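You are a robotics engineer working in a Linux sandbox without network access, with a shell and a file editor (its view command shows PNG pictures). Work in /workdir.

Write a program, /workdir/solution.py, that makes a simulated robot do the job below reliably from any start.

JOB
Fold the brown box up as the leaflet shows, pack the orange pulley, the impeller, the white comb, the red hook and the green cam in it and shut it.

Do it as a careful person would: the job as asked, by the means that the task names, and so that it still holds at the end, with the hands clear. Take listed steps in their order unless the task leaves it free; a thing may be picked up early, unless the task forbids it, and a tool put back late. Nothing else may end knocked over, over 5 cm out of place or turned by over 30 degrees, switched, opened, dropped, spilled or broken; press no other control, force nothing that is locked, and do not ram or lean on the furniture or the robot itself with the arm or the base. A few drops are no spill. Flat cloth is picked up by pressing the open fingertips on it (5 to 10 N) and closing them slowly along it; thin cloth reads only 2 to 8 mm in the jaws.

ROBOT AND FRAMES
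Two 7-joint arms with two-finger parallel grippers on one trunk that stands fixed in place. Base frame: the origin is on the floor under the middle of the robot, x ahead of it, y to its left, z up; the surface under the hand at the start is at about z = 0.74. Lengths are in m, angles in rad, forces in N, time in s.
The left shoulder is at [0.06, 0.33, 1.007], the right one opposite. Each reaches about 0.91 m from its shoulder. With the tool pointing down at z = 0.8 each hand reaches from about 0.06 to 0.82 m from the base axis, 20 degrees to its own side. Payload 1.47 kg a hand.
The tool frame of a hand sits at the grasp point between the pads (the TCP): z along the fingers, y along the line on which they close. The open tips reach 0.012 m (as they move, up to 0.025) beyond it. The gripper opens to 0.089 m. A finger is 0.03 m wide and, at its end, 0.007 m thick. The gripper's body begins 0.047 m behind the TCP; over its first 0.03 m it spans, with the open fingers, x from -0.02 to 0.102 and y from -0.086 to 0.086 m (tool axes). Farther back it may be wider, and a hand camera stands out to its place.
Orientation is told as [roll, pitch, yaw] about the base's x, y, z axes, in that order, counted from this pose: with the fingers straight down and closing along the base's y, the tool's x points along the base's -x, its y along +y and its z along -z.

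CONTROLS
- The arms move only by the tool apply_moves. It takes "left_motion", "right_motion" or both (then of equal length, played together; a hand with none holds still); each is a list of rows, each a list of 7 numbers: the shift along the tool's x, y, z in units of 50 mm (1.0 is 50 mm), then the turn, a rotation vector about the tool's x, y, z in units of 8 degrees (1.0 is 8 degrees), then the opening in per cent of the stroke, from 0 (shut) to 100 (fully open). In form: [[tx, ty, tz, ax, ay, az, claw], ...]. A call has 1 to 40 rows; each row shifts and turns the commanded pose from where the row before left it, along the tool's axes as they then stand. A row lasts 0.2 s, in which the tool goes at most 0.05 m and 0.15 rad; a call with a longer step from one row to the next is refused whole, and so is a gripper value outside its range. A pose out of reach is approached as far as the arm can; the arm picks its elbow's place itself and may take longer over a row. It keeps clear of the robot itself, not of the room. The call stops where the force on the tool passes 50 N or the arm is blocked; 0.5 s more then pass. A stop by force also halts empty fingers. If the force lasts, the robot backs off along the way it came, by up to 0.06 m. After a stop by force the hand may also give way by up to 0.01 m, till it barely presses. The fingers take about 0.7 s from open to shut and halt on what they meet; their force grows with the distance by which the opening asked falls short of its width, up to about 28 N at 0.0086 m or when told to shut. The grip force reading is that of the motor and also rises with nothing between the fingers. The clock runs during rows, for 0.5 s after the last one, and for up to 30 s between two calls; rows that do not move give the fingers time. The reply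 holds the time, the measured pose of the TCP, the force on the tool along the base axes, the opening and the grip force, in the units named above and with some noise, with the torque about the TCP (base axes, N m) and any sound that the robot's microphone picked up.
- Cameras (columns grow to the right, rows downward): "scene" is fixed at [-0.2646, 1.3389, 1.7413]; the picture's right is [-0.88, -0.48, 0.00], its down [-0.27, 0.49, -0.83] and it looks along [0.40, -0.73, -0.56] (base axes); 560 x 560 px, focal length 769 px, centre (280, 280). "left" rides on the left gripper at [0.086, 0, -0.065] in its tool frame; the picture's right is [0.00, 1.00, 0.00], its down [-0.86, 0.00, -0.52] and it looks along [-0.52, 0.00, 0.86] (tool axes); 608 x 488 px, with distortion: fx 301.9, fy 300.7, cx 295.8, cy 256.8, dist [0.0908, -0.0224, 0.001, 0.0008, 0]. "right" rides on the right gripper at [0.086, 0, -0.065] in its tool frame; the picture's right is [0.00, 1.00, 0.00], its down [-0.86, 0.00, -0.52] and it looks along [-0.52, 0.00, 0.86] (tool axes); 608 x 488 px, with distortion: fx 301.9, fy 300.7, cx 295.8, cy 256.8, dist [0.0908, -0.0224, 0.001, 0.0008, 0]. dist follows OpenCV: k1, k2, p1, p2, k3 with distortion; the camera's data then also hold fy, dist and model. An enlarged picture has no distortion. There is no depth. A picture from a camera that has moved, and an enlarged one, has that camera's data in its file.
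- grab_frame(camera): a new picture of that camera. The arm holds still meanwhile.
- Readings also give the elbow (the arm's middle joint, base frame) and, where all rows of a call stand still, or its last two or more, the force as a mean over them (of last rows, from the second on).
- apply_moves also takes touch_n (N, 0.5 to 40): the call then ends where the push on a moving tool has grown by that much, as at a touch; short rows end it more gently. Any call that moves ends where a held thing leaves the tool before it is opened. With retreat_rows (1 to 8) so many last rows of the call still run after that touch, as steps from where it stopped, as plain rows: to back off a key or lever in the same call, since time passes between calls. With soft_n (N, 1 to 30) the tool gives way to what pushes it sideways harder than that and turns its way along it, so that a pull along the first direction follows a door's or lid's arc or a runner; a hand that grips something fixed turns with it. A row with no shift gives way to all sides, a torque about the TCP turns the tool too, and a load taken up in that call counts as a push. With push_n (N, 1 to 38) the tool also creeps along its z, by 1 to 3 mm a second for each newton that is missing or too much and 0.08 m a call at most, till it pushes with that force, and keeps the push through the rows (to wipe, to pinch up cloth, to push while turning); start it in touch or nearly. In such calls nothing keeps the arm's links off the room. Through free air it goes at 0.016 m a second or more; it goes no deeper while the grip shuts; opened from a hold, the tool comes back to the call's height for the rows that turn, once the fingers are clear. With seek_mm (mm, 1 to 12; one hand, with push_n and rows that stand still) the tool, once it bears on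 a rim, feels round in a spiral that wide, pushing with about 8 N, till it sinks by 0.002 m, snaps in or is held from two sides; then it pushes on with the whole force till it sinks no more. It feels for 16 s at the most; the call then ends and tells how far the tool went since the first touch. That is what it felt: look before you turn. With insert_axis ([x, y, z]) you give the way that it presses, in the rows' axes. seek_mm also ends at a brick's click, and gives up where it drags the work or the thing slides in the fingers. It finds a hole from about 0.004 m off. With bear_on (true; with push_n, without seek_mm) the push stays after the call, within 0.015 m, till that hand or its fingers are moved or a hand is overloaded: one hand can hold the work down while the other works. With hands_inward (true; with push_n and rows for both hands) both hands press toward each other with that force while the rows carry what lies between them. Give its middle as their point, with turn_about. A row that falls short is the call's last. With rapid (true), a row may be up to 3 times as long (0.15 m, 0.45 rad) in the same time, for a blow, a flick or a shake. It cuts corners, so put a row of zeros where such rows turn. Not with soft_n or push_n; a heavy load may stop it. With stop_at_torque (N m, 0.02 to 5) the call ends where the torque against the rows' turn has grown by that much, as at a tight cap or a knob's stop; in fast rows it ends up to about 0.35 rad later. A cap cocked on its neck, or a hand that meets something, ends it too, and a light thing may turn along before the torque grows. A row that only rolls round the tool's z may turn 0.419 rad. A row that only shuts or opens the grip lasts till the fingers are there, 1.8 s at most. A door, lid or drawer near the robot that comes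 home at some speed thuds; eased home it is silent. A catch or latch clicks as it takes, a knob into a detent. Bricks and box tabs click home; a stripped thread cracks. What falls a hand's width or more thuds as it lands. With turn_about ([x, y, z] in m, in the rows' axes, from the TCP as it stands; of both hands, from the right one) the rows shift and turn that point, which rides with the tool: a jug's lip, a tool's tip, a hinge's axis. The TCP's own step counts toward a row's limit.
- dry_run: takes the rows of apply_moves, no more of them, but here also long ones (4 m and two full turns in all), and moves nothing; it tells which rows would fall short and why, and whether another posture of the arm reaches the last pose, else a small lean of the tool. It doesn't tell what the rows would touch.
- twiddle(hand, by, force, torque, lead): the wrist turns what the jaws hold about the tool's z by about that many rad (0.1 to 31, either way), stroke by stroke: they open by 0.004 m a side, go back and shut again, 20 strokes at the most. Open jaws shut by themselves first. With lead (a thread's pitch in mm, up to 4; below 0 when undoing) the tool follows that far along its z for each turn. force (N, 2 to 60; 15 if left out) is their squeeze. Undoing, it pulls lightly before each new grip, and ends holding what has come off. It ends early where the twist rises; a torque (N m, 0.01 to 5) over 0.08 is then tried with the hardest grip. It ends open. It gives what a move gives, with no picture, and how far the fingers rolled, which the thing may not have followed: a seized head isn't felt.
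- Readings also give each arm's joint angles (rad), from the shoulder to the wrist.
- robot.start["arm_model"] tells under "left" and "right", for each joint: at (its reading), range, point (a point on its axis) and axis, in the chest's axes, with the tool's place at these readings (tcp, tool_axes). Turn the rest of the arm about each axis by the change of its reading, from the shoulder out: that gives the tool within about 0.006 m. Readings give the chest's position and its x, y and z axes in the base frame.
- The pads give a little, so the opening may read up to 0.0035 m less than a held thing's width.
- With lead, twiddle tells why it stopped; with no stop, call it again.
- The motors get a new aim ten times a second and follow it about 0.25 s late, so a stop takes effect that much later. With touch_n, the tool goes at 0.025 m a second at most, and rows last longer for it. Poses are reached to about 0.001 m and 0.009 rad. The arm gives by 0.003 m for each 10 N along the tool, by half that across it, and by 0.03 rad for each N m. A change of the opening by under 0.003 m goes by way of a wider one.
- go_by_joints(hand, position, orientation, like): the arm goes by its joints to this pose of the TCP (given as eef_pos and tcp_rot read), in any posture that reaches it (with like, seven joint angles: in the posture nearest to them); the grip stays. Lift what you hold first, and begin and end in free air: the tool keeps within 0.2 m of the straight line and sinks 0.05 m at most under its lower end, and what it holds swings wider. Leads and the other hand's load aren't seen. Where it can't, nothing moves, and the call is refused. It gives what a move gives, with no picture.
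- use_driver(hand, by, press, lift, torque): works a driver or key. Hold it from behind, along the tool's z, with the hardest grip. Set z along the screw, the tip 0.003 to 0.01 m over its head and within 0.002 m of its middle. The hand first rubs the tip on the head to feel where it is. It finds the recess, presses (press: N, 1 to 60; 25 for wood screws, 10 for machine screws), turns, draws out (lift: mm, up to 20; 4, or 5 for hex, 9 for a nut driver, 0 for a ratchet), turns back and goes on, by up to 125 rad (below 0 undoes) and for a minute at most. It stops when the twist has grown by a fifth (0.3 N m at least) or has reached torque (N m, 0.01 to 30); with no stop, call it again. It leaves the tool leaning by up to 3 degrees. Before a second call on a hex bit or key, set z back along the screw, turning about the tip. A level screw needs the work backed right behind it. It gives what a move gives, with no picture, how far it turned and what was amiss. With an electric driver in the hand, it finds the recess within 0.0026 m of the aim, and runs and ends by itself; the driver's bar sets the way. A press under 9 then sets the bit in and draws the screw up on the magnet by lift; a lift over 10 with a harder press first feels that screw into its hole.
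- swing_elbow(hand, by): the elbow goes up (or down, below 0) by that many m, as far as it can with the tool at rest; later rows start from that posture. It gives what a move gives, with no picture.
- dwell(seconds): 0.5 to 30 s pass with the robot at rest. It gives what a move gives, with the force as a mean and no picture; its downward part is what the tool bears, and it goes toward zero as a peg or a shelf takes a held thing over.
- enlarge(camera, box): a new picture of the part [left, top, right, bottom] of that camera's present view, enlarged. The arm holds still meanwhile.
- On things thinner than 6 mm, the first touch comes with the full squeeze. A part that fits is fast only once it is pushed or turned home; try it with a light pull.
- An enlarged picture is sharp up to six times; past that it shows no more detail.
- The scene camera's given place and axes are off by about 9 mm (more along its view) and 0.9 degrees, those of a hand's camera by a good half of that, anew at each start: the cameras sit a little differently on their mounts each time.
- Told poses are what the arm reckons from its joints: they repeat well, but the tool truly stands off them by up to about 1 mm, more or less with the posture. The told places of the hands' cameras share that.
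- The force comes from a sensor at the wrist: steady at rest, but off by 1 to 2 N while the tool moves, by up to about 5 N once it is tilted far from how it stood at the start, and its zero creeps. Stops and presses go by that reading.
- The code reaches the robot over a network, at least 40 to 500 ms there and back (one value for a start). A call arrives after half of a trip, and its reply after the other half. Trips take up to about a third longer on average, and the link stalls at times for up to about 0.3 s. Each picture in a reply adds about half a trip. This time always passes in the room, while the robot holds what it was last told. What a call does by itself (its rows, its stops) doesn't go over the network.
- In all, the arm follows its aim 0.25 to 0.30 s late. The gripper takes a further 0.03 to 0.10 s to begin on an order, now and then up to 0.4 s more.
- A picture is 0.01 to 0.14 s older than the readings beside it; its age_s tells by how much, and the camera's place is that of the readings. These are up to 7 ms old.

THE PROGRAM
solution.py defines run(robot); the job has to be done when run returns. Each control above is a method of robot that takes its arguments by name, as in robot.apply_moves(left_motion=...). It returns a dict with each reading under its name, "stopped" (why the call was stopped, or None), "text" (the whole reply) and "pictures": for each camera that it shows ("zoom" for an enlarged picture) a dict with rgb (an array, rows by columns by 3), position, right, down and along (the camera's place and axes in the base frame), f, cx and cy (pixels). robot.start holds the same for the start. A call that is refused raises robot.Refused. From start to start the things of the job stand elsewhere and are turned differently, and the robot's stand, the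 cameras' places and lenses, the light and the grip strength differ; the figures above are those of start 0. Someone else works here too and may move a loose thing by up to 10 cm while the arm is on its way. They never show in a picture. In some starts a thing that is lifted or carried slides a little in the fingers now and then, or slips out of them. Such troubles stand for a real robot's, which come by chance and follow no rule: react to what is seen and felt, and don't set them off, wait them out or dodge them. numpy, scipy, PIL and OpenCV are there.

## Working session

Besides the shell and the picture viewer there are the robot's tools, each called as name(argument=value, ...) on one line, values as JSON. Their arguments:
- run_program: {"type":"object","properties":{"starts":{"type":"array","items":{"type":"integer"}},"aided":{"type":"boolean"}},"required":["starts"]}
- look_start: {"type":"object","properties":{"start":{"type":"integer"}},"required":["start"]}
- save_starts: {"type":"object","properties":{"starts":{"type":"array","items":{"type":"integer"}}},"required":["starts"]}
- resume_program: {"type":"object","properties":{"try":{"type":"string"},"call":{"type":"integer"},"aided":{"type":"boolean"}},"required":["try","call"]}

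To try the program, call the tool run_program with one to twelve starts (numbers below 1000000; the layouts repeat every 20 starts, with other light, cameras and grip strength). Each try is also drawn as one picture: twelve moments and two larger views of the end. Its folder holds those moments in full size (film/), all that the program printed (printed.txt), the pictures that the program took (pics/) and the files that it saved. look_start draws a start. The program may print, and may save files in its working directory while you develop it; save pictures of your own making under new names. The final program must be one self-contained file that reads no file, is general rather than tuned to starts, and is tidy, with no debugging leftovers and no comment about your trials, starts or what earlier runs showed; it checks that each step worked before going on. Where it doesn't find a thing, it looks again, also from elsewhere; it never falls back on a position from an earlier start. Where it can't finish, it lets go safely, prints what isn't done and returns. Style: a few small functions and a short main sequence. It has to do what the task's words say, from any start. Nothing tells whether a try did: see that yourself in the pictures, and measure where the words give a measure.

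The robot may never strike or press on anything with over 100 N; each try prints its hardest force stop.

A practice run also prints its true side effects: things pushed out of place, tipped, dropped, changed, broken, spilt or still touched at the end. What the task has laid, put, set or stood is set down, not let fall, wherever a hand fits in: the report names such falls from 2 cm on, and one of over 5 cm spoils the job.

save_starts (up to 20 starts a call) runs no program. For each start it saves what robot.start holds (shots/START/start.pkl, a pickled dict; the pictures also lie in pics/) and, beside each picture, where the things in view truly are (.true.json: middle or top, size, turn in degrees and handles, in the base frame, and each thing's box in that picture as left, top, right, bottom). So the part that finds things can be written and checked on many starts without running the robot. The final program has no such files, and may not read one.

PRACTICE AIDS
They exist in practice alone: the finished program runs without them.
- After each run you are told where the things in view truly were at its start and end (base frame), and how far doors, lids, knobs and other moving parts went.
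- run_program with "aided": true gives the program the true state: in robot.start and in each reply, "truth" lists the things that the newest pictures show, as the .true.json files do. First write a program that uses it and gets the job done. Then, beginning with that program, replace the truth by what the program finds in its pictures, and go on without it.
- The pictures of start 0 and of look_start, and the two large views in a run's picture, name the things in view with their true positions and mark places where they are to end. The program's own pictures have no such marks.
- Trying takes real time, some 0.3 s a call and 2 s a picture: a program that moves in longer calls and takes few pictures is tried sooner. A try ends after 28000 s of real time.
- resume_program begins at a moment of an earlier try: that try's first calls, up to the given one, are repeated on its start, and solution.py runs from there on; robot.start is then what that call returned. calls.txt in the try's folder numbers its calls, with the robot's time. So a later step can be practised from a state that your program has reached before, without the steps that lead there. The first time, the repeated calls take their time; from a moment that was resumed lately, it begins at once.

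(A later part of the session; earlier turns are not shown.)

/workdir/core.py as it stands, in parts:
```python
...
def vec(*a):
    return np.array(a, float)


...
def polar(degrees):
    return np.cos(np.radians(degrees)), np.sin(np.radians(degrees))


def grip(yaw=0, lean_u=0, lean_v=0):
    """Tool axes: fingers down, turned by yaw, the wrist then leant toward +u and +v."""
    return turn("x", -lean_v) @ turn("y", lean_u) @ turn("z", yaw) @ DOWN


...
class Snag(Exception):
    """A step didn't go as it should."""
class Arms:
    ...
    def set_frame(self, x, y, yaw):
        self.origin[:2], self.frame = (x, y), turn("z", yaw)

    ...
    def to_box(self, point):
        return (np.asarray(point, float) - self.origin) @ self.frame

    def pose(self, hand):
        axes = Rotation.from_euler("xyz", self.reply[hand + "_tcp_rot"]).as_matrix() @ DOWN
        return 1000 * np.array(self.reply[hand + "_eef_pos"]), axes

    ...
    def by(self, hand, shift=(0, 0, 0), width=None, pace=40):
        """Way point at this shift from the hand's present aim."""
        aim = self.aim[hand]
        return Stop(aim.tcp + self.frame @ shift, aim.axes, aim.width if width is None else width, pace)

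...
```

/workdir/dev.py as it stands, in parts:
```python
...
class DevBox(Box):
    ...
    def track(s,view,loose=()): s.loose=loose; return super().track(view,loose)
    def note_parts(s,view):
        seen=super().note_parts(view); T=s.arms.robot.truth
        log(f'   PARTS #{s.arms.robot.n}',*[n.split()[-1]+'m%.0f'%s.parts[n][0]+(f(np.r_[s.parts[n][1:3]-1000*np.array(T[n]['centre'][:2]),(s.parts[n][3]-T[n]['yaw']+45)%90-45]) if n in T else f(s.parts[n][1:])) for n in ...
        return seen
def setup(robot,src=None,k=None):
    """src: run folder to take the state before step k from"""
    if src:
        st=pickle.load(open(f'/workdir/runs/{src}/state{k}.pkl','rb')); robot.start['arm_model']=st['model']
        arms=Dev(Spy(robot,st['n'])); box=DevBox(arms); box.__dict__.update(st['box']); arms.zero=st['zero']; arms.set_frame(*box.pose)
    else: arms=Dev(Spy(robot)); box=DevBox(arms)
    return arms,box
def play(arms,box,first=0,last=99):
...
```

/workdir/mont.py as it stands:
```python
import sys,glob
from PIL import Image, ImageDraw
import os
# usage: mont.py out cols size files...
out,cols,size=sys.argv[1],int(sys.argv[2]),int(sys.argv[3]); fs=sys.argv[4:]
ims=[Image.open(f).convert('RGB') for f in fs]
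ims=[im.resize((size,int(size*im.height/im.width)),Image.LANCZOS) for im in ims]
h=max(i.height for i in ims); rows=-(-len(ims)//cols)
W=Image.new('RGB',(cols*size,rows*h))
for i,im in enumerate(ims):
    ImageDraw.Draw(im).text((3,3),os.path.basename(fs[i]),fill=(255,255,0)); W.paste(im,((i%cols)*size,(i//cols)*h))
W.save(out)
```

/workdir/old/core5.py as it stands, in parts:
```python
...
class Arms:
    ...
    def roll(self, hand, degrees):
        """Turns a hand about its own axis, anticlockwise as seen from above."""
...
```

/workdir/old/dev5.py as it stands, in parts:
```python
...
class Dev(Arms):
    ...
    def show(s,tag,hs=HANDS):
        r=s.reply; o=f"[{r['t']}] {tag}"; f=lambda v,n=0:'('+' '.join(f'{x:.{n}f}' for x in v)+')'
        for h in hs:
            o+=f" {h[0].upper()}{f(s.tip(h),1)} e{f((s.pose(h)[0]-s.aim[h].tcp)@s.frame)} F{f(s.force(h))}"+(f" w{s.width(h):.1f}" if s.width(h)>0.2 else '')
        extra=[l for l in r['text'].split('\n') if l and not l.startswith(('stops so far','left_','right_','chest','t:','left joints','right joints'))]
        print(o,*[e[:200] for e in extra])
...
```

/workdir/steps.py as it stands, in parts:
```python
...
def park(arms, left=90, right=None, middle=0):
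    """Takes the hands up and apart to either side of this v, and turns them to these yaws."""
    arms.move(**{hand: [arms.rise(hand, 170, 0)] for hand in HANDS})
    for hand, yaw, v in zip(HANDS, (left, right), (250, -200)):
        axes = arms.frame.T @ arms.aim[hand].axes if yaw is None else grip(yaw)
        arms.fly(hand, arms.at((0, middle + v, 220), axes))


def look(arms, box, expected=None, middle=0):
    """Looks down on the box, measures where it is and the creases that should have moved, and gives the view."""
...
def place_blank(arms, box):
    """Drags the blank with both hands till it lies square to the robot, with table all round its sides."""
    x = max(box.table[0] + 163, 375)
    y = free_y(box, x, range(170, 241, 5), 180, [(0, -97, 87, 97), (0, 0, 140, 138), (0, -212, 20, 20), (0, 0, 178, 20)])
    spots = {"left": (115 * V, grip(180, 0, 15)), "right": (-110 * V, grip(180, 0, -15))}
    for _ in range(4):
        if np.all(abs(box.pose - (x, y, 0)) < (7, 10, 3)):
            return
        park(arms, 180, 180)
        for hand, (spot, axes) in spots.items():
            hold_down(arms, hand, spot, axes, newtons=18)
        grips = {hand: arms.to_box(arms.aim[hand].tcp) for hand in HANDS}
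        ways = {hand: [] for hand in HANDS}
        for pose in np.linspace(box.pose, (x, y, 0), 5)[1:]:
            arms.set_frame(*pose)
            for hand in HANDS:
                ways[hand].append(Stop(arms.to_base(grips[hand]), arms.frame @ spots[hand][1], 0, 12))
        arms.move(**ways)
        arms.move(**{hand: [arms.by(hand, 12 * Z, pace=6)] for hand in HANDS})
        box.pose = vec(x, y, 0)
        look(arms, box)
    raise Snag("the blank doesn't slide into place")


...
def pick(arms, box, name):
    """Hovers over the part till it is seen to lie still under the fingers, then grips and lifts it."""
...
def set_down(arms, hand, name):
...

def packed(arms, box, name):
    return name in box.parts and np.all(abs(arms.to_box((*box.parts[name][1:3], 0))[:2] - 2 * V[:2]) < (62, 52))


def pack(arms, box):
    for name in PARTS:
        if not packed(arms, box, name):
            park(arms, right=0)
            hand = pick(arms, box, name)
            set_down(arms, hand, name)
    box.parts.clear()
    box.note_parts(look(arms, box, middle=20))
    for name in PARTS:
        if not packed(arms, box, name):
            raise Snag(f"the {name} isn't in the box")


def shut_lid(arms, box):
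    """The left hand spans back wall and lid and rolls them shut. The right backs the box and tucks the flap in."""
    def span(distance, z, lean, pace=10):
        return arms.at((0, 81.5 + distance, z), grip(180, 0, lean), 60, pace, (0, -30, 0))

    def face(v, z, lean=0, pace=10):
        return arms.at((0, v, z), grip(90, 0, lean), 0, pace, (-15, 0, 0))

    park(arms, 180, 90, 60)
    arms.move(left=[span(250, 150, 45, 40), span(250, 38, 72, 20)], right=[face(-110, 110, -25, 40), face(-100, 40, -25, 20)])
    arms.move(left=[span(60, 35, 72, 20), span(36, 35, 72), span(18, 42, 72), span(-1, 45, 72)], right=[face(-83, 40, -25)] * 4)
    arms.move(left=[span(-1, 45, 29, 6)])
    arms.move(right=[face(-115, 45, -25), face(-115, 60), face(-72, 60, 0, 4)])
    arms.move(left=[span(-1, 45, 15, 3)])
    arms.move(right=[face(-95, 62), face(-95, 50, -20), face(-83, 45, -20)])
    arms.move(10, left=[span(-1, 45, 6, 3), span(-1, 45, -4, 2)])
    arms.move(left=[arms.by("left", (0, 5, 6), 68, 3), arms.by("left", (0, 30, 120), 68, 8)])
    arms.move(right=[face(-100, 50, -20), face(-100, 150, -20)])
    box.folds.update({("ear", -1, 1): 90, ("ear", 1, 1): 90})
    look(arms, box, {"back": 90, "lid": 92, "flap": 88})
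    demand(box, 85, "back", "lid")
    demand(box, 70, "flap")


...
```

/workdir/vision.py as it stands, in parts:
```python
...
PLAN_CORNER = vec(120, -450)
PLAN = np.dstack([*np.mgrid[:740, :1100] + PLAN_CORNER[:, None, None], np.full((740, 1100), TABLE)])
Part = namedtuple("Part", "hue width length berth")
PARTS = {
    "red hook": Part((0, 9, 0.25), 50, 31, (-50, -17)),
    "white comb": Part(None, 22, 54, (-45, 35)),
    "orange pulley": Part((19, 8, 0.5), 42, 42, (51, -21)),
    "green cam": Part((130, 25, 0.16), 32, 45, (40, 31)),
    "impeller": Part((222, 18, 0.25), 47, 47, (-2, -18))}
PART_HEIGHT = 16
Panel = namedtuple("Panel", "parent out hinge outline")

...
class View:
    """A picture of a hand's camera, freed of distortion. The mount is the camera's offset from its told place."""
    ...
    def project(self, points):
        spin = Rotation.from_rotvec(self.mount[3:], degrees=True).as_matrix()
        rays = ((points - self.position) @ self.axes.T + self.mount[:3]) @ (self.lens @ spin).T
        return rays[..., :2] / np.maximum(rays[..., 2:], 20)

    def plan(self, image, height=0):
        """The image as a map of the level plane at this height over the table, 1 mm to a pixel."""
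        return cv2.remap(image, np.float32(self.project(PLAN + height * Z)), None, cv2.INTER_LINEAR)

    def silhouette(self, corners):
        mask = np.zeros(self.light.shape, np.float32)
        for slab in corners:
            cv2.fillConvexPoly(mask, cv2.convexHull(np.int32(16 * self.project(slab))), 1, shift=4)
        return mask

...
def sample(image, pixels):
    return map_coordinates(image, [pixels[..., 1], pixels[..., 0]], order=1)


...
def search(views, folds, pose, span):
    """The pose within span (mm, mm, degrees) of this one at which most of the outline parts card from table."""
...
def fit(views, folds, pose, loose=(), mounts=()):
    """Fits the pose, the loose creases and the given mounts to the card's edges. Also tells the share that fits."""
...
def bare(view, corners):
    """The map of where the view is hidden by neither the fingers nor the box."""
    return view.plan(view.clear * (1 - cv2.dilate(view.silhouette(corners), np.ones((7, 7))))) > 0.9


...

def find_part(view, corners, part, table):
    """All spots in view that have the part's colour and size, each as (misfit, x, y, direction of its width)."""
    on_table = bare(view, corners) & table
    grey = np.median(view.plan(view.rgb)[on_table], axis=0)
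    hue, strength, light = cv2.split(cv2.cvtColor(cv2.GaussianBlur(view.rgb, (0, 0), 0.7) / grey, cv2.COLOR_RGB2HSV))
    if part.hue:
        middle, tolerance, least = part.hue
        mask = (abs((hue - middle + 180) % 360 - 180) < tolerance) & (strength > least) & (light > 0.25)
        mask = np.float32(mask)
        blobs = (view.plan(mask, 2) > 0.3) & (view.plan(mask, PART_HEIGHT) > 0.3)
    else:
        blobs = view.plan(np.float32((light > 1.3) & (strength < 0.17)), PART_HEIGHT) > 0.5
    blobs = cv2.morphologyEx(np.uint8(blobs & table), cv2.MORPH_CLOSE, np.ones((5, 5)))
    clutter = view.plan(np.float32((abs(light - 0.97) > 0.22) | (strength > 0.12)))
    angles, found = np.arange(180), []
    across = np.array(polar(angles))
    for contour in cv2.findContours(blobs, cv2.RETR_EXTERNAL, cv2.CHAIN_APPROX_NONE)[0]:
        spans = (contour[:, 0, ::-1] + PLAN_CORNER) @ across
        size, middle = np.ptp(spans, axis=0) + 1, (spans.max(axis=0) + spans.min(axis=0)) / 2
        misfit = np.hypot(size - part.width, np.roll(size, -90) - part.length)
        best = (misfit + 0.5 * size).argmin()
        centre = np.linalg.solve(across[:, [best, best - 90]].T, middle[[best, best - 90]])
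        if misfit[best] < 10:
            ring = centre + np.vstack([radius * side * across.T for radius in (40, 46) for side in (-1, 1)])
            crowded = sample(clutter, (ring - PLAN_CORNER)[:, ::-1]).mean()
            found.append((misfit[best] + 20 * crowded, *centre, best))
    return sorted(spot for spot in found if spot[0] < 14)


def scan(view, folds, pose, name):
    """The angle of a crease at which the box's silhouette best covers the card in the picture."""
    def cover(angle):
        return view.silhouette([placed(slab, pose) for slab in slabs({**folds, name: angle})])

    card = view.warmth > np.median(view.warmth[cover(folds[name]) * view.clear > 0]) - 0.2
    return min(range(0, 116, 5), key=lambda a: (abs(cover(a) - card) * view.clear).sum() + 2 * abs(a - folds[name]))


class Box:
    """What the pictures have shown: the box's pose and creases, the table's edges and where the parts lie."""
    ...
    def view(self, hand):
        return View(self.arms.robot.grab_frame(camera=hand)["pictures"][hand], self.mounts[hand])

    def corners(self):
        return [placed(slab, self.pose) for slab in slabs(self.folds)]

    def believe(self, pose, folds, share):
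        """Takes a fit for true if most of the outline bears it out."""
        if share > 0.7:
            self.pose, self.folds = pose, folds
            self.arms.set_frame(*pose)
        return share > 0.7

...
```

resume_program(try="057_start10", call=222, aided=true)

```text
start 10: the program ran to its end; ended at 744 s after 85 calls; force stops 0; side effects: none; picture: runs/059_start10/film.png
truly, at the start (base frame, m): brown box middle [0.4, 0.18, 0.741], turned 1.0 degrees; orange pulley middle [0.331, -0.085, 0.748], turned 23.0 degrees; brown box inside top [0.4, 0.182, 0.743], turned 1.0 degrees; impeller middle [0.444, -0.093, 0.748], turned 101.0 degrees; white comb middle [0.584, 0.038, 0.748], turned -97.0 degrees; red hook middle [0.455, -0.177, 0.748], turned 105.0 degrees; green cam middle [0.368, -0.194, 0.748], turned -44.0 degrees; brown box right side middle [0.513, 0.182, 0.741], turned to -0.0 degrees (shut 90.0, open 0.0); brown box right back ear middle [0.511, 0.29, 0.741], turned to 0.0 degrees (shut 90.0, open 0.0); brown box back wall middle [0.398, 0.288, 0.741], turned to -0.0 degrees (shut 90.0, open 0.0); yellow plug middle [0.434, -0.276, 0.745], turned -90.0 degrees; brown box right front ear middle [0.516, 0.075, 0.741], turned to -0.0 degrees (shut 90.0, open 0.0); brown box right lid wing middle [0.498, 0.397, 0.741], turned to 0.0 degrees (shut 90.0, open 0.0); brown box front wall middle [0.403, 0.072, 0.741], turned to -0.0 degrees (shut 90.0, open 0.0); yellow plug middle [0.434, -0.324, 0.745], turned -90.0 degrees; brown box lid middle [0.396, 0.391, 0.741], turned to 0.0 degrees (shut 90.0, open 0.0)
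truly, at the end (base frame, m): brown box middle [0.382, 0.052, 0.741], turned 0.0 degrees; orange pulley middle [0.436, 0.027, 0.751], turned 4.0 degrees; brown box inside top [0.382, 0.053, 0.743], turned 0.0 degrees; impeller middle [0.383, 0.032, 0.751], turned 52.0 degrees; white comb middle [0.338, 0.086, 0.751], turned 180.0 degrees; red hook middle [0.335, 0.032, 0.751], turned 94.0 degrees; green cam middle [0.424, 0.082, 0.751], turned 12.0 degrees; brown box lid flap middle [0.381, 0.293, 0.889], turned to 62.2 degrees (shut 90.0, open 0.0); brown box left lid wing middle [0.301, 0.226, 0.839], turned to 96.9 degrees (shut 90.0, open 0.0); brown box right lid wing middle [0.461, 0.226, 0.839], turned to 95.9 degrees (shut 90.0, open 0.0); brown box lid middle [0.381, 0.236, 0.821], turned to -0.3 degrees (shut 90.0, open 0.0); brown box left back ear middle [0.323, 0.132, 0.769], turned to 85.2 degrees (shut 90.0, open 0.0); brown box right back ear middle [0.439, 0.132, 0.769], turned to 85.9 degrees (shut 90.0, open 0.0); brown box back wall middle [0.381, 0.154, 0.758], turned to 37.9 degrees (shut 90.0, open 0.0); brown box wall top middle [0.382, -0.027, 0.795], turned to 84.0 degrees (shut 90.0, open 0.0); brown box left side middle [0.295, 0.051, 0.768], turned to 88.9 degrees (shut 90.0, open 0.0)
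truly, parts that move: brown box right side turns from 90 (shut) to 0 (open) degrees: -0 at the start, -0 to 146.4 on the way, 88.9 at the end; brown box right back ear turns from 90 (shut) to 0 (open) degrees: 0 at the start, -27.8 to 154.9 on the way, 85.9 at the end; brown box back wall turns from 90 (shut) to 0 (open) degrees: -0 at the start, -0.9 to 91 on the way, 37.9 at the end; brown box right front ear turns from 90 (shut) to 0 (open) degrees: -0 at the start, -27.8 to 152.5 on the way, 89.6 at the end; brown box right lid wing turns from 90 (shut) to 0 (open) degrees: 0 at the start, 0 to 164.3 on the way, 95.9 at the end; brown box front wall turns from 90 (shut) to 0 (open) degrees: -0 at the start, -0 to 91.6 on the way, 89.5 at the end; brown box lid turns from 90 (shut) to 0 (open) degrees: 0 at the start, -0.3 to 1 on the way, -0.3 at the end; brown box left side turns from 90 (shut) to 0 (open) degrees: -0 at the start, -0 to 147 on the way, 88.9 at the end
   FIT #307 1.00 [382.   51.5  -0. ]  | true (-0 1 1) 0 0 bw38 lbe85 llw97 ls89 lf62 rbe86 rlw96 wt84
SNAG 13 pack the parts the red hook isn't in the box []
```

```bash
cd /workdir; grep -v "fly\|park" runs/059_start10/log.txt | sed 's/J([^)]*)//g' | cut -c1-150; ls runs/059_start10/pics | tail -12; sed -n '/STEP 1 /,/FIT #27/p' runs/058_start0/log.txt | sed 's/J([^)]*)//g' | grep -v "fly\|park"| cut -c1-250
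```

```text
STEP 13 #222 t578 pack the parts
#226[588.0] pick:314 R(0.0 -200.4 232.0) e(0 0 0) F(-0 -0 0) w88.3 
   PARTS #228 hookm3(-1 0 -3) camm2(-2 1 -1) impellerm2(-4 -1 -45)
#230[593.0] pick:323 R(72.6 -227.2 42.5) e(-0 -0 -0) F(-0 -0 0) w68.3 
#231[595.4] pick:324 R(72.6 -227.2 2.9) e(-0 -0 0) F(-0 -0 0) w68.3 
#232[597.3] pick:326 R(72.7 -227.8 2.2) e(-0 -1 -0) F(-0 -0 0) w49.7 
#233[599.4] pick:328 R(73.1 -227.8 102.9) e(0 -1 0) F(-0 -0 0) w49.7 
#235[602.7] set_down:342 R(-49.3 -17.0 59.6) e(1 -0 -0) F(-0 -0 0) w49.7 
#236[606.1] set_down:343 R(-49.6 -16.9 3.4) e(0 0 0) F(0 0 1) w49.7  stopped in row 12 (right hand): the force on the tool changed by as much as was a
#237[607.4] set_down:347 R(-49.7 -17.0 4.9) e(-0 -0 0) F(-0 0 0) w58.3 
#238[609.1] set_down:348 R(-49.5 -17.1 104.9) e(0 -0 0) F(-0 -0 0) w58.3 
#242[615.7] pick:314 R(-0.2 -200.1 231.9) e(1 -1 0) F(-0 -0 -0) w88.0 
   PARTS #244 combm0(-1 -2 1)
#246[625.5] pick:323 R(200.7 -13.5 42.7) e(-1 1 0) F(-0 -0 1) w40.0 
#247[627.8] pick:324 R(201.0 -13.2 2.7) e(-0 1 0) F(-1 0 0) w40.0 
#248[629.1] pick:326 R(201.0 -13.2 2.3) e(-0 1 -0) F(-1 0 -0) w21.9 
#249[631.3] pick:328 R(201.5 -14.4 102.8) e(0 -0 0) F(-0 -0 -0) w21.9 
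#251[638.5] set_down:342 R(-44.8 35.2 59.1) e(0 0 -1) F(-0 0 -0) w21.9 
#252[641.9] set_down:343 R(-44.9 34.8 4.6) e(0 0 0) F(-0 -0 1) w21.9  stopped in row 12 (right hand): the force on the tool changed by as much as was 
#253[643.2] set_down:347 R(-44.9 34.9 4.9) e(-0 0 0) F(-0 0 0) w31.3 
#254[644.9] set_down:348 R(-45.0 35.1 104.1) e(-0 0 -1) F(-0 0 -0) w31.3 
#258[650.5] pick:314 R(0.2 -200.0 231.8) e(0 1 0) F(-0 0 -0) w87.5 
   PARTS #260 pulleym4(-3 1 33) camm1(-3 3 18) impellerm3(-4 0 -1)
#262[655.4] pick:323 R(-53.1 -134.9 42.3) e(0 0 -0) F(-1 0 -0) w59.7 
#263[658.0] pick:324 R(-53.3 -135.4 4.5) e(0 0 0) F(-0 -0 -0) w59.7  stopped in row 8 (right hand): the force on the tool changed by as much as was as
#264[659.9] pick:326 R(-53.0 -135.2 2.1) e(0 -0 -0) F(-0 -0 -0) w40.5 
#265[662.0] pick:328 R(-52.8 -135.0 103.1) e(0 0 1) F(-0 -0 -0) w40.5 
#267[665.8] set_down:342 R(51.6 -20.8 59.6) e(1 0 -0) F(-0 0 -0) w40.5 
#268[669.1] set_down:343 R(51.8 -20.6 5.0) e(0 0 0) F(-0 0 1) w40.5  stopped in row 12 (right hand): the force on the tool changed by as much as was a
#269[670.5] set_down:347 R(51.7 -20.7 6.0) e(-0 -0 -0) F(-0 0 0) w49.1 
#270[672.2] set_down:348 R(52.0 -21.6 105.9) e(0 -1 -0) F(-1 -0 -0) w49.1 
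#274[677.9] pick:314 R(0.2 -200.4 232.2) e(-0 0 -0) F(-1 0 -0) w88.3 
   PARTS #276 camm1(-3 2 -12) impellerm2(-3 1 2)
#278[684.2] pick:323 R(-15.9 -242.1 42.9) e(0 0 0) F(-0 -0 -0) w49.7 
#279[686.5] pick:324 R(-16.2 -242.6 2.9) e(-0 -0 0) F(-0 0 -0) w49.7 
#280[687.9] pick:326 R(-16.1 -242.5 2.5) e(-0 -0 -0) F(-0 0 -0) w31.6 
#281[690.0] pick:328 R(-15.9 -242.6 103.4) e(-0 -0 1) F(-1 0 -0) w31.6 
#283[693.5] set_down:342 R(40.3 30.7 60.5) e(0 -0 0) F(-1 -0 -0) w31.6 
#284[696.9] set_down:343 R(39.8 30.9 5.3) e(0 0 0) F(-0 0 0) w31.6  stopped in row 12 (right hand): the force on the tool changed by as much as was as
#285[698.2] set_down:347 R(39.8 30.9 6.0) e(0 0 0) F(-0 0 -0) w40.5 
#286[700.0] set_down:348 R(39.8 30.1 105.7) e(0 -1 -0) F(-1 0 -0) w40.5 
#290[705.6] pick:314 R(-0.2 -200.1 232.3) e(0 0 0) F(-0 -0 -0) w88.3 
   PARTS #292 impellerm5(-3 -2 1)
#294[716.4] pick:323 R(59.5 -145.8 42.3) e(0 -1 -0) F(-0 0 -0) w65.1 
#295[718.8] pick:324 R(59.9 -145.1 2.5) e(0 0 0) F(-0 -0 -0) w65.1 
#296[720.6] pick:326 R(59.7 -145.3 1.8) e(0 -0 -1) F(-0 -0 -0) w48.1 
#297[722.8] pick:328 R(60.1 -145.6 102.8) e(1 -0 0) F(-0 -0 -0) w48.1 
#299[730.7] set_down:342 R(-2.3 -17.6 59.9) e(-0 0 -0) F(-0 0 -0) w48.1 
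#300[734.2] set_down:343 R(-1.7 -18.4 3.5) e(0 0 0) F(-1 0 0) w48.1  stopped in row 12 (right hand): the force on the tool changed by as much as was a
#301[735.5] set_down:347 R(-1.7 -18.5 5.0) e(0 -0 0) F(-0 0 -0) w56.7 
#302[737.3] set_down:348 R(-2.0 -17.9 104.9) e(-0 0 -0) F(-0 -0 -0) w56.7 
#306[743.3] look:17 L(-0.3 74.0 208.5) e(-0 -0 -0) F(-0 1 -0) 
   FIT #307 1.00 [382.   51.5  -0. ]  | true (-0 1 1) 0 0 bw38 lbe85 llw97 ls89 lf62 rbe86 rlw96 wt84
   PARTS #307
SNAG 13 pack the parts the red hook isn't in the box []
273_right.json
273_right.png
290_right.json
290_right.png
306_right.json
306_right.png
323_right.json
323_right.png
340_right.json
340_right.png
356_left.json
356_left.png
STEP 1 #12 t22 square the blank
#16[29.2] hold_down:86 L(-0.4 114.8 12.0) e(-0 -0 0) F(-0 0 -0) 
#17[31.2] hold_down:89 L(-0.1 114.4 3.0) e(2 -3 6) F(-1 2 16) 
#18[33.5] hold_down:86 R(-1.2 -109.0 12.3) e(-1 1 0) F(0 0 -0) 
#19[35.7] hold_down:89 R(1.3 -110.5 3.1) e(5 0 10) F(-1 0 14) 
#20[37.0] bear:170 R(1.4 -110.5 3.0) e(7 0 13) F(-0 -0 17) 
#21[39.8] place_blank:77 L(-1.1 115.0 3.2) e(1 -2 6) F(-7 -2 15)  R(5.7 -110.6 3.3) e(11 -0 13) F(5 -5 16) 
#22[41.1] place_blank:78 L(-1.6 116.9 9.9) e(0 -0 0) F(-0 -0 0)  R(-3.3 -109.4 4.0) e(2 1 2) F(2 -0 3) 
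#26[49.3] look:17 L(0.3 54.3 208.3) e(0 -0 -0) F(0 -0 0) 
   FIT #27 1.00 [450.8 173.9   9.9]  | true (-1 -1 2) 10 0 
```

```bash
cd /workdir && python3 mont.py pics/a.png 3 600 runs/059_start10/pics/356_left.png runs/059_start10/pics/340_right.png runs/059_start10/pics/290_right.png
```

```text
(no output)
```

View /workdir/pics/a.png

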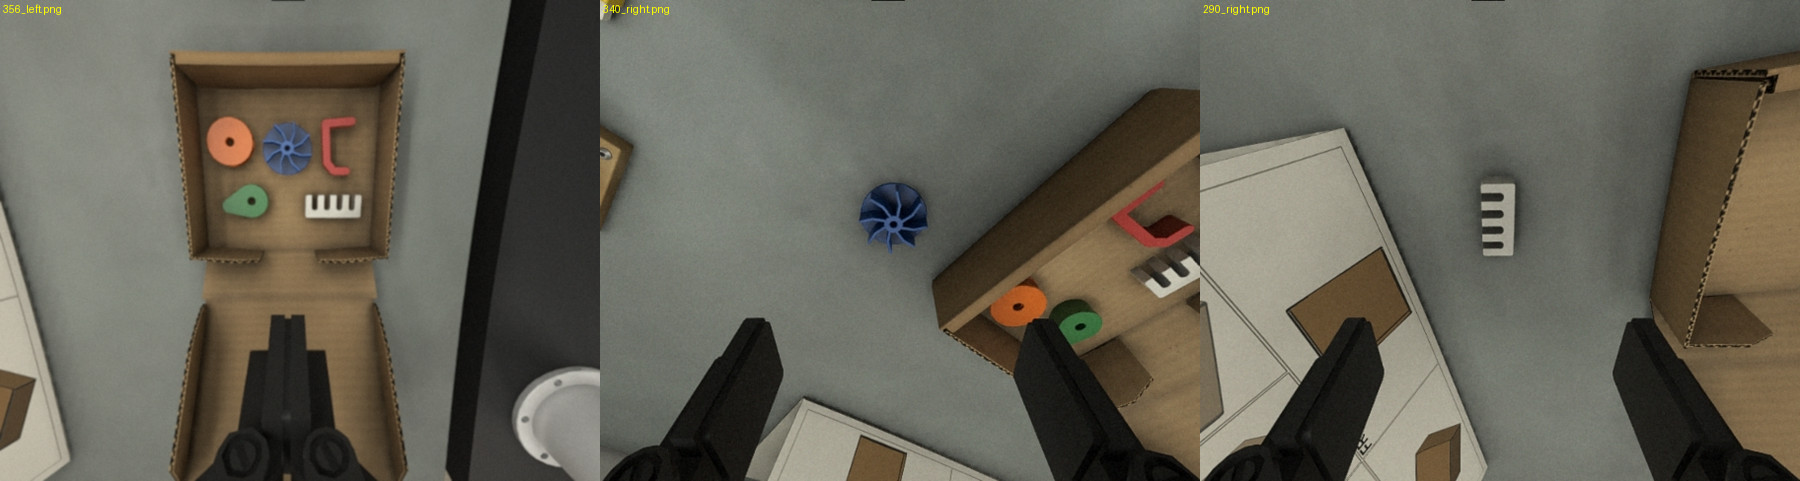

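```bash
cd /workdir && python3 - <<'E'
s=open('vision.py').read()
a=s.index("def find_part"); b=s.index("def scan")
s=s[:a]+'''def hues(view, table):
    """Hue, strength and lightness of the picture, measured against the grey of the table."""
    grey = np.median(view.plan(view.rgb)[table], axis=0)
    return cv2.split(cv2.cvtColor(cv2.GaussianBlur(view.rgb, (0, 0), 0.7) / grey, cv2.COLOR_RGB2HSV))


def footprint(view, colours, part, floor=0):
    """The map of where something of the part's colour and height lies."""
    hue, strength, light = colours
    if not part.hue:
        return view.plan(np.float32((light > 1.3) & (strength < 0.17)), floor + PART_HEIGHT) > 0.5
    middle, tolerance, least = part.hue
    mask = np.float32((abs((hue - middle + 180) % 360 - 180) < tolerance) & (strength > least) & (light > 0.25))
    return (view.plan(mask, floor + 2) > 0.3) & (view.plan(mask, floor + PART_HEIGHT) > 0.3)


def find_part(blobs, clutter, part):
    """All blobs that have the part's size and lie free, each as (misfit, x, y, direction of its width)."""
    blobs = cv2.morphologyEx(np.uint8(blobs), cv2.MORPH_CLOSE, np.ones((5, 5)))
    angles, found = np.arange(180), []
    across = np.array(polar(angles))
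    for contour in cv2.findContours(blobs, cv2.RETR_EXTERNAL, cv2.CHAIN_APPROX_NONE)[0]:
        spans = (contour[:, 0, ::-1] + PLAN_CORNER) @ across
        size, middle = np.ptp(spans, axis=0) + 1, (spans.max(axis=0) + spans.min(axis=0)) / 2
        misfit = np.hypot(size - part.width, np.roll(size, -90) - part.length)
        best = (misfit + 0.5 * size).argmin()
        centre = np.linalg.solve(across[:, [best, best - 90]].T, middle[[best, best - 90]])
        if misfit[best] < 10:
            ring = centre + np.vstack([radius * side * across.T for radius in (40, 46) for side in (-1, 1)])
            crowded = sample(clutter, (ring - PLAN_CORNER)[:, ::-1]).mean()
            found.append((misfit[best] + 20 * crowded, *centre, best))
    return sorted(spot for spot in found if spot[0] < 14)


'''+s[b:]
a=s.index("    def note_parts")
s=s[:a]+'''    def table_map(self):
        near, left = self.table
        return (PLAN[..., 0] > near) & (PLAN[..., 0] < near + 460) & (PLAN[..., 1] < left)

    def note_parts(self, view):
        """Notes where the parts in this view lie and gives their names."""
        table, free, seen = self.table_map(), bare(view, self.corners()), []
        _, strength, light = colours = hues(view, table & free)
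        clutter = view.plan(np.float32((abs(light - 0.97) > 0.22) | (strength > 0.12))) * free
        for name, part in PARTS.items():
            for spot in find_part(footprint(view, colours, part) & table, clutter, part)[:1]:
                if name not in self.parts or spot[0] < self.parts[name][0] + 3:
                    self.parts[name] = vec(*spot)
                    seen.append(name)
        return seen

    def contents(self, view):
        """The names of the parts that lie in the tray, clear of where the lid's wings and flap will come."""
        colours = hues(view, self.table_map() & bare(view, self.corners()))
        names = []
        for name, part in PARTS.items():
            u, v, _ = self.arms.to_box(PLAN[footprint(view, colours, part, 3)]).T
            inside, clear = (abs(u) < 85) & (abs(v) < 80), (abs(u) < 78) & (abs(v - 4) < 72)
            if clear.sum() > max(120, 0.95 * inside.sum()):
                names.append(name)
        return names
'''
open('vision.py','w').write(s)

s=open('steps.py').read()
a=s.index("def packed"); b=s.index("def shut_lid")
s=s[:a]+'''def pack(arms, box):
    for name in PARTS:
        if name not in box.contents(look(arms, box, middle=20)):
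            park(arms, right=0)
            set_down(arms, pick(arms, box, name), name)
    missing = set(PARTS) - set(box.contents(look(arms, box, middle=20)))
    if missing:
        raise Snag(f"not in the box: {', '.join(missing)}")


'''+s[b:]
s=s.replace("newtons=18","newtons=10")
s=s.replace('''{"left": (115 * V, grip(180, 0, 15)), "right": (-110 * V,''','''{"left": (122 * V, grip(180, 0, 15)), "right": (-165 * V,''')
s=s.replace("< (7, 10, 3))","< (7, 10, 4))")
s=s.replace("np.linspace(box.pose, (x, y, 0), 5)[1:]","np.linspace(box.pose, (x, y, -0.2 * box.pose[2]), 5)[1:]")
s=s.replace("arms.by(hand, 12 * Z, pace=6)","arms.by(hand, 16 * Z, pace=6)")
open('steps.py','w').write(s)
E
cat > tp.py <<'E'
import json,pickle,sys
from PIL import Image
from steps import *
def load(path,mount):
    d=json.load(open(path+'.json')); d['rgb']=np.array(Image.open(path+'.png').convert('RGB')); return View(d,mount)
class A(Arms):
    def __init__(s): s.origin,s.frame=vec(0,0,740),np.eye(3)
def state(run,k):
    st=pickle.load(open(f'runs/{run}/state{k}.pkl','rb')); box=Box(A()); box.__dict__.update(st['box']); box.arms.set_frame(*box.pose); return box
if __name__=='__main__':
    import time
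    box=state('057_start10',13); v=load('runs/059_start10/pics/356_left',box.mounts['left']); box.track(v)
    t=time.time(); print(box.contents(v),time.time()-t); box.parts={}; print(box.note_parts(v),{k:p.round(0) for k,p in box.parts.items()},time.time()-t)
    c=hues(v,box.table_map()&bare(v,box.corners()))
    for n,p in PARTS.items():
        u,vv,_=box.arms.to_box(PLAN[footprint(v,c,p,3)]).T; i=(abs(u)<85)&(abs(vv)<80); print(n,i.sum(),u[i].min(),u[i].max(),vv[i].min(),vv[i].max())
E
python3 tp.py
cat > solution.py <<'E'
import sys; sys.path.insert(0,'/workdir')
from dev import *
def run(robot):
    arms,box=setup(robot,'057_start10',13); play(arms,box,13)
E
```

```text
['red hook', 'white comb', 'green cam', 'impeller'] 0.503678560256958
['red hook', 'white comb', 'orange pulley', 'green cam', 'impeller'] {'red hook': array([  2., 335.,  31.,  94.]), 'white comb': array([  1., 339.,  86.,  90.]), 'orange pulley': array([  5., 437.,  26.,   0.]), 'green cam': array([  1., 426.,  82., 102.]), 'impeller': array([  0., 383.,  32.,  29.])} 1.0567104816436768
red hook 588 -60.00526609054342 -31.005075849250307 -45.507327597730594 4.495151489303957
white comb 766 -69.02129052183719 -16.02014687231363 23.495532681549935 44.50049229313493
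orange pulley 2125 -83.99877950820964 84.00198051074982 -79.50580082714225 5.493625319196944
green cam 882 22.980424724993096 63.98099628590702 13.510985151608892 43.51193845066091
impeller 1507 -20.010799119075536 22.991870864322667 -40.497026163316 1.505643838278606
```

resume_program(try="057_start10", call=222, aided=true)

```text
start 10: the program ran to its end; ended at 774 s after 110 calls; force stops 0; side effects: none; picture: runs/060_start10/film.png
truly, at the start (base frame, m): brown box middle [0.4, 0.18, 0.741], turned 1.0 degrees; orange pulley middle [0.331, -0.085, 0.748], turned 23.0 degrees; brown box inside top [0.4, 0.182, 0.743], turned 1.0 degrees; impeller middle [0.444, -0.093, 0.748], turned 101.0 degrees; white comb middle [0.584, 0.038, 0.748], turned -97.0 degrees; red hook middle [0.455, -0.177, 0.748], turned 105.0 degrees; green cam middle [0.368, -0.194, 0.748], turned -44.0 degrees; brown box right side middle [0.513, 0.182, 0.741], turned to -0.0 degrees (shut 90.0, open 0.0); brown box right back ear middle [0.511, 0.29, 0.741], turned to 0.0 degrees (shut 90.0, open 0.0); brown box back wall middle [0.398, 0.288, 0.741], turned to -0.0 degrees (shut 90.0, open 0.0); yellow plug middle [0.434, -0.276, 0.745], turned -90.0 degrees; brown box right front ear middle [0.516, 0.075, 0.741], turned to -0.0 degrees (shut 90.0, open 0.0); brown box right lid wing middle [0.498, 0.397, 0.741], turned to 0.0 degrees (shut 90.0, open 0.0); brown box front wall middle [0.403, 0.072, 0.741], turned to -0.0 degrees (shut 90.0, open 0.0); yellow plug middle [0.434, -0.324, 0.745], turned -90.0 degrees; brown box lid middle [0.396, 0.391, 0.741], turned to 0.0 degrees (shut 90.0, open 0.0)
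truly, at the end (base frame, m): brown box middle [0.381, 0.052, 0.741], turned 0.0 degrees; orange pulley middle [0.435, 0.027, 0.751], turned 2.0 degrees; brown box inside top [0.381, 0.053, 0.743], turned 0.0 degrees; impeller middle [0.384, 0.034, 0.751], turned 62.0 degrees; white comb middle [0.34, 0.085, 0.751], turned 180.0 degrees; red hook middle [0.333, 0.031, 0.751], turned 96.0 degrees; green cam middle [0.424, 0.08, 0.751], turned -14.0 degrees; brown box lid flap middle [0.381, 0.292, 0.889], turned to 62.2 degrees (shut 90.0, open 0.0); brown box left lid wing middle [0.301, 0.226, 0.839], turned to 96.9 degrees (shut 90.0, open 0.0); brown box right lid wing middle [0.461, 0.226, 0.839], turned to 95.9 degrees (shut 90.0, open 0.0); brown box lid middle [0.381, 0.236, 0.821], turned to -0.2 degrees (shut 90.0, open 0.0); brown box left back ear middle [0.323, 0.132, 0.769], turned to 85.2 degrees (shut 90.0, open 0.0); brown box right back ear middle [0.439, 0.132, 0.769], turned to 85.9 degrees (shut 90.0, open 0.0); brown box back wall middle [0.381, 0.154, 0.758], turned to 37.9 degrees (shut 90.0, open 0.0); brown box wall top middle [0.381, -0.027, 0.795], turned to 83.9 degrees (shut 90.0, open 0.0); brown box left side middle [0.294, 0.051, 0.768], turned to 88.9 degrees (shut 90.0, open 0.0)
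truly, parts that move: brown box right side turns from 90 (shut) to 0 (open) degrees: -0 at the start, -0 to 88.9 on the way, 88.9 at the end; brown box right back ear turns from 90 (shut) to 0 (open) degrees: 0 at the start, 0 to 85.9 on the way, 85.9 at the end; brown box back wall turns from 90 (shut) to 0 (open) degrees: -0 at the start, -0 to 38 on the way, 37.9 at the end; brown box right front ear turns from 90 (shut) to 0 (open) degrees: -0 at the start, -0 to 89.6 on the way, 89.6 at the end; brown box right lid wing turns from 90 (shut) to 0 (open) degrees: 0 at the start, 0 to 95.9 on the way, 95.9 at the end; brown box front wall turns from 90 (shut) to 0 (open) degrees: -0 at the start, -0 to 89.5 on the way, 89.5 at the end; brown box lid turns from 90 (shut) to 0 (open) degrees: 0 at the start, -0.2 to 0 on the way, -0.2 at the end; brown box lid flap turns from 90 (shut) to 0 (open) degrees: 62.2 at the start, 62.2 to 62.2 on the way, 62.2 at the end
   FIT #227 1.00 [381.6  50.4  -0. ]  | true (-1 1 1) 0 0 bw38 lbe85 llw97 ls89 lf62 rbe86 rlw96 wt84
   FIT #248 1.00 [381.5  50.4  -0. ]  | true (-1 1 1) 0 0 bw38 lbe85 llw97 lf62 rbe86 rlw96 rs89 wt84
   FIT #269 1.00 [381.6  50.7  -0. ]  | true (-1 0 1) 0 0 bw38 lbe85 llw97 lf62 rbe86 rlw96 rs89 wt84
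   FIT #290 1.00 [381.8  51.3  -0.1]  | true (-1 1 1) 0 0 bw38 lbe85 llw97 lf62 rbe86 rlw96 rs89 wt84
   FIT #311 1.00 [381.6  51.1  -0.1]  | true (-1 1 1) 0 0 bw38 lbe85 llw97 lf62 rbe86 rlw96 rs89 wt84
   FIT #332 1.00 [381.6  51.4  -0.1]  | true (-1 1 1) 0 0 bw38 lbe85 llw97 ls89 lf62 rbe86 rlw96 wt84
SNAG 13 pack the parts not in the box: orange pulley []
```

```bash
cd /workdir && cat > t1.py <<'E'
from tp import *
box=state('057_start10',13)
for p,h in (('059_start10/pics/356_left','left'),('059_start10/pics/306_right','right'),('059_start10/pics/340_right','right'),('057_start10/pics/003_right','right')):
    try: v=load('runs/'+p,box.mounts[h])
    except Exception as e: print(e); continue
    hue,st,li=hues(v,box.table_map()&bare(v,box.corners()))
    m=(abs(hue-19)<8)&(st>0.5)&(li>0.25)
    print(p,np.histogram(li[m],np.arange(0.2,2.6,0.2))[0])
    m&=li>1.2; print('   ',np.percentile(hue[m],(5,50,95)),np.percentile(st[m],(5,50,95)))
    m=(abs(hue-32)<8)&(st>0.3)&(li>1.0); print('   card',np.percentile(hue[m],(1,50,99)),np.percentile(st[m],(1,50,99)),np.percentile(li[m],(1,50,99)))
E
ls runs/057_start10/pics | head -12; python3 t1.py
```

```text
000_left.json
000_left.png
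000_right.json
000_right.png
000_scene.json
000_scene.png
003_right.json
003_right.png
006_left.json
006_left.png
008_left.json
008_left.png
059_start10/pics/356_left [ 209 1902 1312  174  117  138  509  950    0    0    0]
    [15.58714523 16.95957375 18.27520943] [0.51955357 0.55465859 0.57913151]
   card [27.78002773 29.50508118 31.22361443] [0.32818531 0.38038796 0.41419834] [1.0015985  1.07010221 1.24476655]
059_start10/pics/306_right [ 389  694  370   82   84  281 2254    0    0    0    0]
    [15.42411518 16.58683395 17.58675423] [0.55790063 0.59588695 0.62265446]
   card [26.95178158 29.89409733 32.49373791] [0.33442575 0.37604839 0.42799758] [1.00663693 1.16118371 1.35382996]
059_start10/pics/340_right [172 854 601 126 206 316 784 389   0   0   0]
    [19.78582687 20.85264015 21.68366051] [0.70518718 0.78087175 0.80169502]
   card [26.5724078 29.554142  32.6557795] [0.35028152 0.38157955 0.43498375] [1.00365433 1.12777948 1.29564718]
057_start10/pics/003_right [  0   9  12  19  33  43 102 736   0   0   0]
    [18.28105545 19.11601257 19.80377769] [0.54883558 0.64741927 0.66724968]
   card [28.5103393  30.98658085 32.87305523] [0.31233335 0.35322811 0.37437177] [1.08779423 1.24266142 1.33072856]
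```

```bash
cd /workdir && python3 - <<'E'
s=open('vision.py').read()
a=s.index('Part = namedtuple'); b=s.index('Panel = namedtuple')
s=s[:a]+'''Part = namedtuple("Part", "hue strength light levels width length berth")
PARTS = {
    "red hook": Part((0, 9), (0.25, 1), 0.25, (2, 16), 50, 31, (-50, -17)),
    "white comb": Part((0, 181), (-1, 0.17), 1.3, (16,), 22, 54, (-45, 35)),
    "orange pulley": Part((18, 7), (0.46, 1), 1.0, (16,), 42, 42, (50, -21)),
    "green cam": Part((130, 25), (0.16, 1), 0.25, (2, 16), 32, 45, (40, 31)),
    "impeller": Part((222, 18), (0.25, 1), 0.25, (2, 16), 47, 47, (-2, -18))}
'''+s[b:]
a=s.index('def footprint'); b=s.index('def find_part')
s=s[:a]+'''def footprint(view, colours, part, floor=0):
    """The map of where the part's colour shows at each of its levels: its top, and its foot if its flanks show."""
    hue, strength, light = colours
    mask = (abs((hue - part.hue[0] + 180) % 360 - 180) < part.hue[1]) & (light > part.light)
    mask = np.float32(mask & (strength > part.strength[0]) & (strength <= part.strength[1]))
    return np.all([view.plan(mask, floor + level) > 0.4 for level in part.levels], axis=0)


'''+s[b:]
open('vision.py','w').write(s)
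E
python3 tp.py; cat > t2.py <<'E'
from tp import *
import glob
for k in (0,9,19,27):
    S=pickle.load(open(f'runs/054_start{k}/shots.pkl','rb')); box=Box(A())
    vs=[View(p,box.mounts[h]) for h,p,t in S]; T={t['name']:t for _,_,tt in S for t in tt}
    p=search([vs[0],vs[3]],{},vec(440,120,0),(160,160,45)); box.believe(*fit([vs[i] for i in (0,2,3,4)],{},p,mounts=list(box.mounts.values())))
    box.table=({0:290,9:242,19:240,27:290}[k],500)
    for v in vs:
        box.parts={}; print(k,*[n.split()[-1]+' m%.0f'%box.parts[n][0]+str((box.parts[n][1:3]-1000*np.array(T[n]['centre'][:2])).round().astype(int)) for n in box.note_parts(v)])
E
python3 t2.py
```

```text
['red hook', 'white comb', 'orange pulley', 'green cam', 'impeller'] 0.4960451126098633
['red hook', 'white comb', 'orange pulley', 'green cam', 'impeller'] {'red hook': array([  2., 335.,  31.,  94.]), 'white comb': array([  1., 339.,  86.,  90.]), 'orange pulley': array([  2., 437.,  26., 135.]), 'green cam': array([  1., 426.,  82., 102.]), 'impeller': array([  1., 383.,  32.,  30.])} 1.016831874847412
red hook 577 -60.00526609054342 -31.005075849250307 -45.507327597730594 4.495151489303957
white comb 787 -69.02129052183719 -16.02014687231363 23.495532681549935 44.50049229313493
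orange pulley 1424 -57.01385074962981 74.99244222507615 -46.486724528740965 3.4932438176121
green cam 871 22.980424724993096 63.98099628590702 13.510985151608892 43.51193845066091
impeller 1501 -20.010799119075536 22.99168009533384 -40.497026163316 1.505643838278606
0 hook m6[-2 -1] comb m5[-1 -1] impeller m1[-1  2]
0 hook m3[-1 -1] comb m4[ 1 -1] impeller m0[ 0 -2]
0 impeller m2[0 2]
0 hook m4[-1 -1] pulley m4[ 0 -3] cam m2[ 0 -1] impeller m0[-1  1]
0 hook m3[-3 -1] impeller m0[1 1]
0 hook m2[-1 -1] comb m3[ 0 -1] pulley m4[ 2 -2] cam m1[4 0] impeller m0[ 1 -1]
9 hook m6[ 1 13] pulley m9[0 2] cam m1[2 1]
9 hook m7[1 4] comb m5[1 1] pulley m1[1 0] impeller m0[-2 -1]
9 hook m3[-1  1] cam m0[ 2 -1]
9 hook m3[-2  2] comb m4[-1  2] pulley m0[-2  0] cam m1[ 0 -1] impeller m0[-3  1]
9 hook m3[-1  0] pulley m1[-1  1] cam m1[0 0]
9 hook m5[1 0] comb m4[0 1] pulley m0[0 0] cam m2[0 2] impeller m0[-3  1]
19 hook m3[ 3 -1] comb m3[2 1] pulley m0[2 0] cam m4[ 4 -1] impeller m2[1 4]
19 hook m3[-1 -1] comb m5[-3  1] pulley m1[-2 -2] cam m1[-1  0] impeller m1[-3  1]
19 hook m6[ 3 -1] comb m2[3 2] pulley m10[ 6 -1] cam m3[3 1]
19 hook m2[ 4 -3] comb m4[2 1] pulley m0[ 2 -2] cam m2[ 4 -1]
19 hook m4[3 0] comb m3[2 1] pulley m2[ 9 -3] cam m2[3 0] impeller m10[2 9]
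19 hook m2[ 0 -2] comb m4[-1  0] pulley m1[ 1 -3] cam m2[ 0 -1] impeller m1[-2  1]
27 hook m7[3 0] comb m6[1 0]
27 hook m3[  6 -11] comb m3[1 0] pulley m1[-1  0] impeller m0[-2  0]
27
27 comb m8[ -26 -133] pulley m5[-1  0] cam m0[ 0 -2] impeller m13[-1  1]
27
27 hook m4[2 1] comb m5[1 1] pulley m0[0 1] cam m3[ 0 -1] impeller m0[-1  2]
```

```bash
cd /workdir && cat > t3.py <<'E'
from tp import *
k=27
S=pickle.load(open(f'runs/054_start{k}/shots.pkl','rb')); box=Box(A())
vs=[View(p,box.mounts[h]) for h,p,t in S]; T={t['name']:t for _,_,tt in S for t in tt}
p=search([vs[0],vs[3]],{},vec(440,120,0),(160,160,45)); box.believe(*fit([vs[i] for i in (0,2,3,4)],{},p,mounts=list(box.mounts.values())))
box.table=(290,500); v=vs[3]; box.note_parts(v); print(box.parts,T['white comb']['centre'])
im=v.rgb.astype(np.uint8).copy(); q=v.project(vec(*box.parts['white comb'][1:3],756)); cv2.circle(im,tuple(np.int32(q).tolist()),25,(255,0,0),1)
cv2.imwrite('pics/a.png',cv2.resize(im,None,fx=1.5,fy=1.5)[:,:,::-1])
E
python3 t3.py
```

```text
{'white comb': array([   7.52253065,  666.58345841, -319.80895705,  100.        ]), 'orange pulley': array([   5.36791992,  451.        , -193.5       ,   90.        ]), 'green cam': array([ 1.53150098e-01,  6.72827387e+02, -4.85547600e+01,  6.90000000e+01]), 'impeller': array([  12.77029228,  593.03197517, -223.13040675,  138.        ])} [0.693, -0.187, 0.748]
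```

View /workdir/pics/a.png

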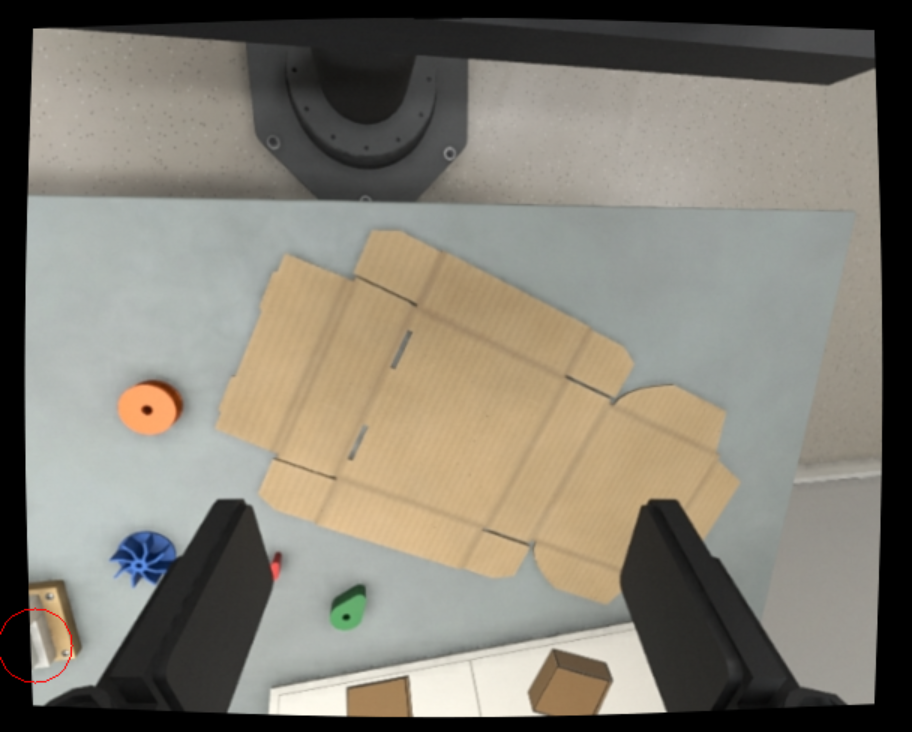

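```bash
cd /workdir && python3 - <<'E'
s=open('vision.py').read()
s=s.replace('''        table, free, seen = self.table_map(), bare(view, self.corners()), []
        _, strength, light = colours = hues(view, table & free)
        clutter = view.plan(np.float32((abs(light - 0.97) > 0.22) | (strength > 0.12))) * free
''','''        table, corners, seen = self.table_map(), self.corners(), []
        _, strength, light = colours = hues(view, table & bare(view, corners))
        clutter = 1 - view.plan(np.maximum((abs(light - 0.97) < 0.22) & (strength < 0.12), view.silhouette(corners)))
''')
open('vision.py','w').write(s)
E
python3 t2.py | tail -12; python3 tp.py | head -2
```

```text
19 hook m3[ 3 -1] comb m4[2 1] pulley m0[2 0] cam m4[ 4 -1] impeller m2[1 4]
19 hook m3[-1 -1] comb m5[-3  1] pulley m1[-2 -2] cam m1[-1  0] impeller m6[-3  1]
19 hook m6[ 3 -1] comb m4[3 2] pulley m10[ 6 -1] cam m8[3 1]
19 hook m3[ 4 -3] comb m5[2 1] pulley m0[ 2 -2] cam m2[ 4 -1]
19 hook m4[3 0] comb m4[2 1] pulley m6[ 9 -3] cam m2[3 0]
19 hook m3[ 0 -2] comb m4[-1  0] pulley m1[ 1 -3] cam m2[ 0 -1] impeller m1[-2  1]
27 hook m13[3 0] comb m13[1 0]
27 hook m8[  6 -11] comb m3[1 0] pulley m1[-1  0] impeller m0[-2  0]
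27
27 pulley m5[-1  0] cam m0[ 0 -2]
27
27 hook m4[2 1] comb m5[1 1] pulley m0[0 1] cam m3[ 0 -1] impeller m2[-1  2]
['red hook', 'white comb', 'orange pulley', 'green cam', 'impeller'] 0.4657247066497803
['red hook', 'white comb', 'orange pulley', 'green cam', 'impeller'] {'red hook': array([  2., 335.,  31.,  94.]), 'white comb': array([  1., 339.,  86.,  90.]), 'orange pulley': array([  2., 437.,  26., 135.]), 'green cam': array([  1., 426.,  82., 102.]), 'impeller': array([  1., 383.,  32.,  30.])} 0.9559981822967529
```

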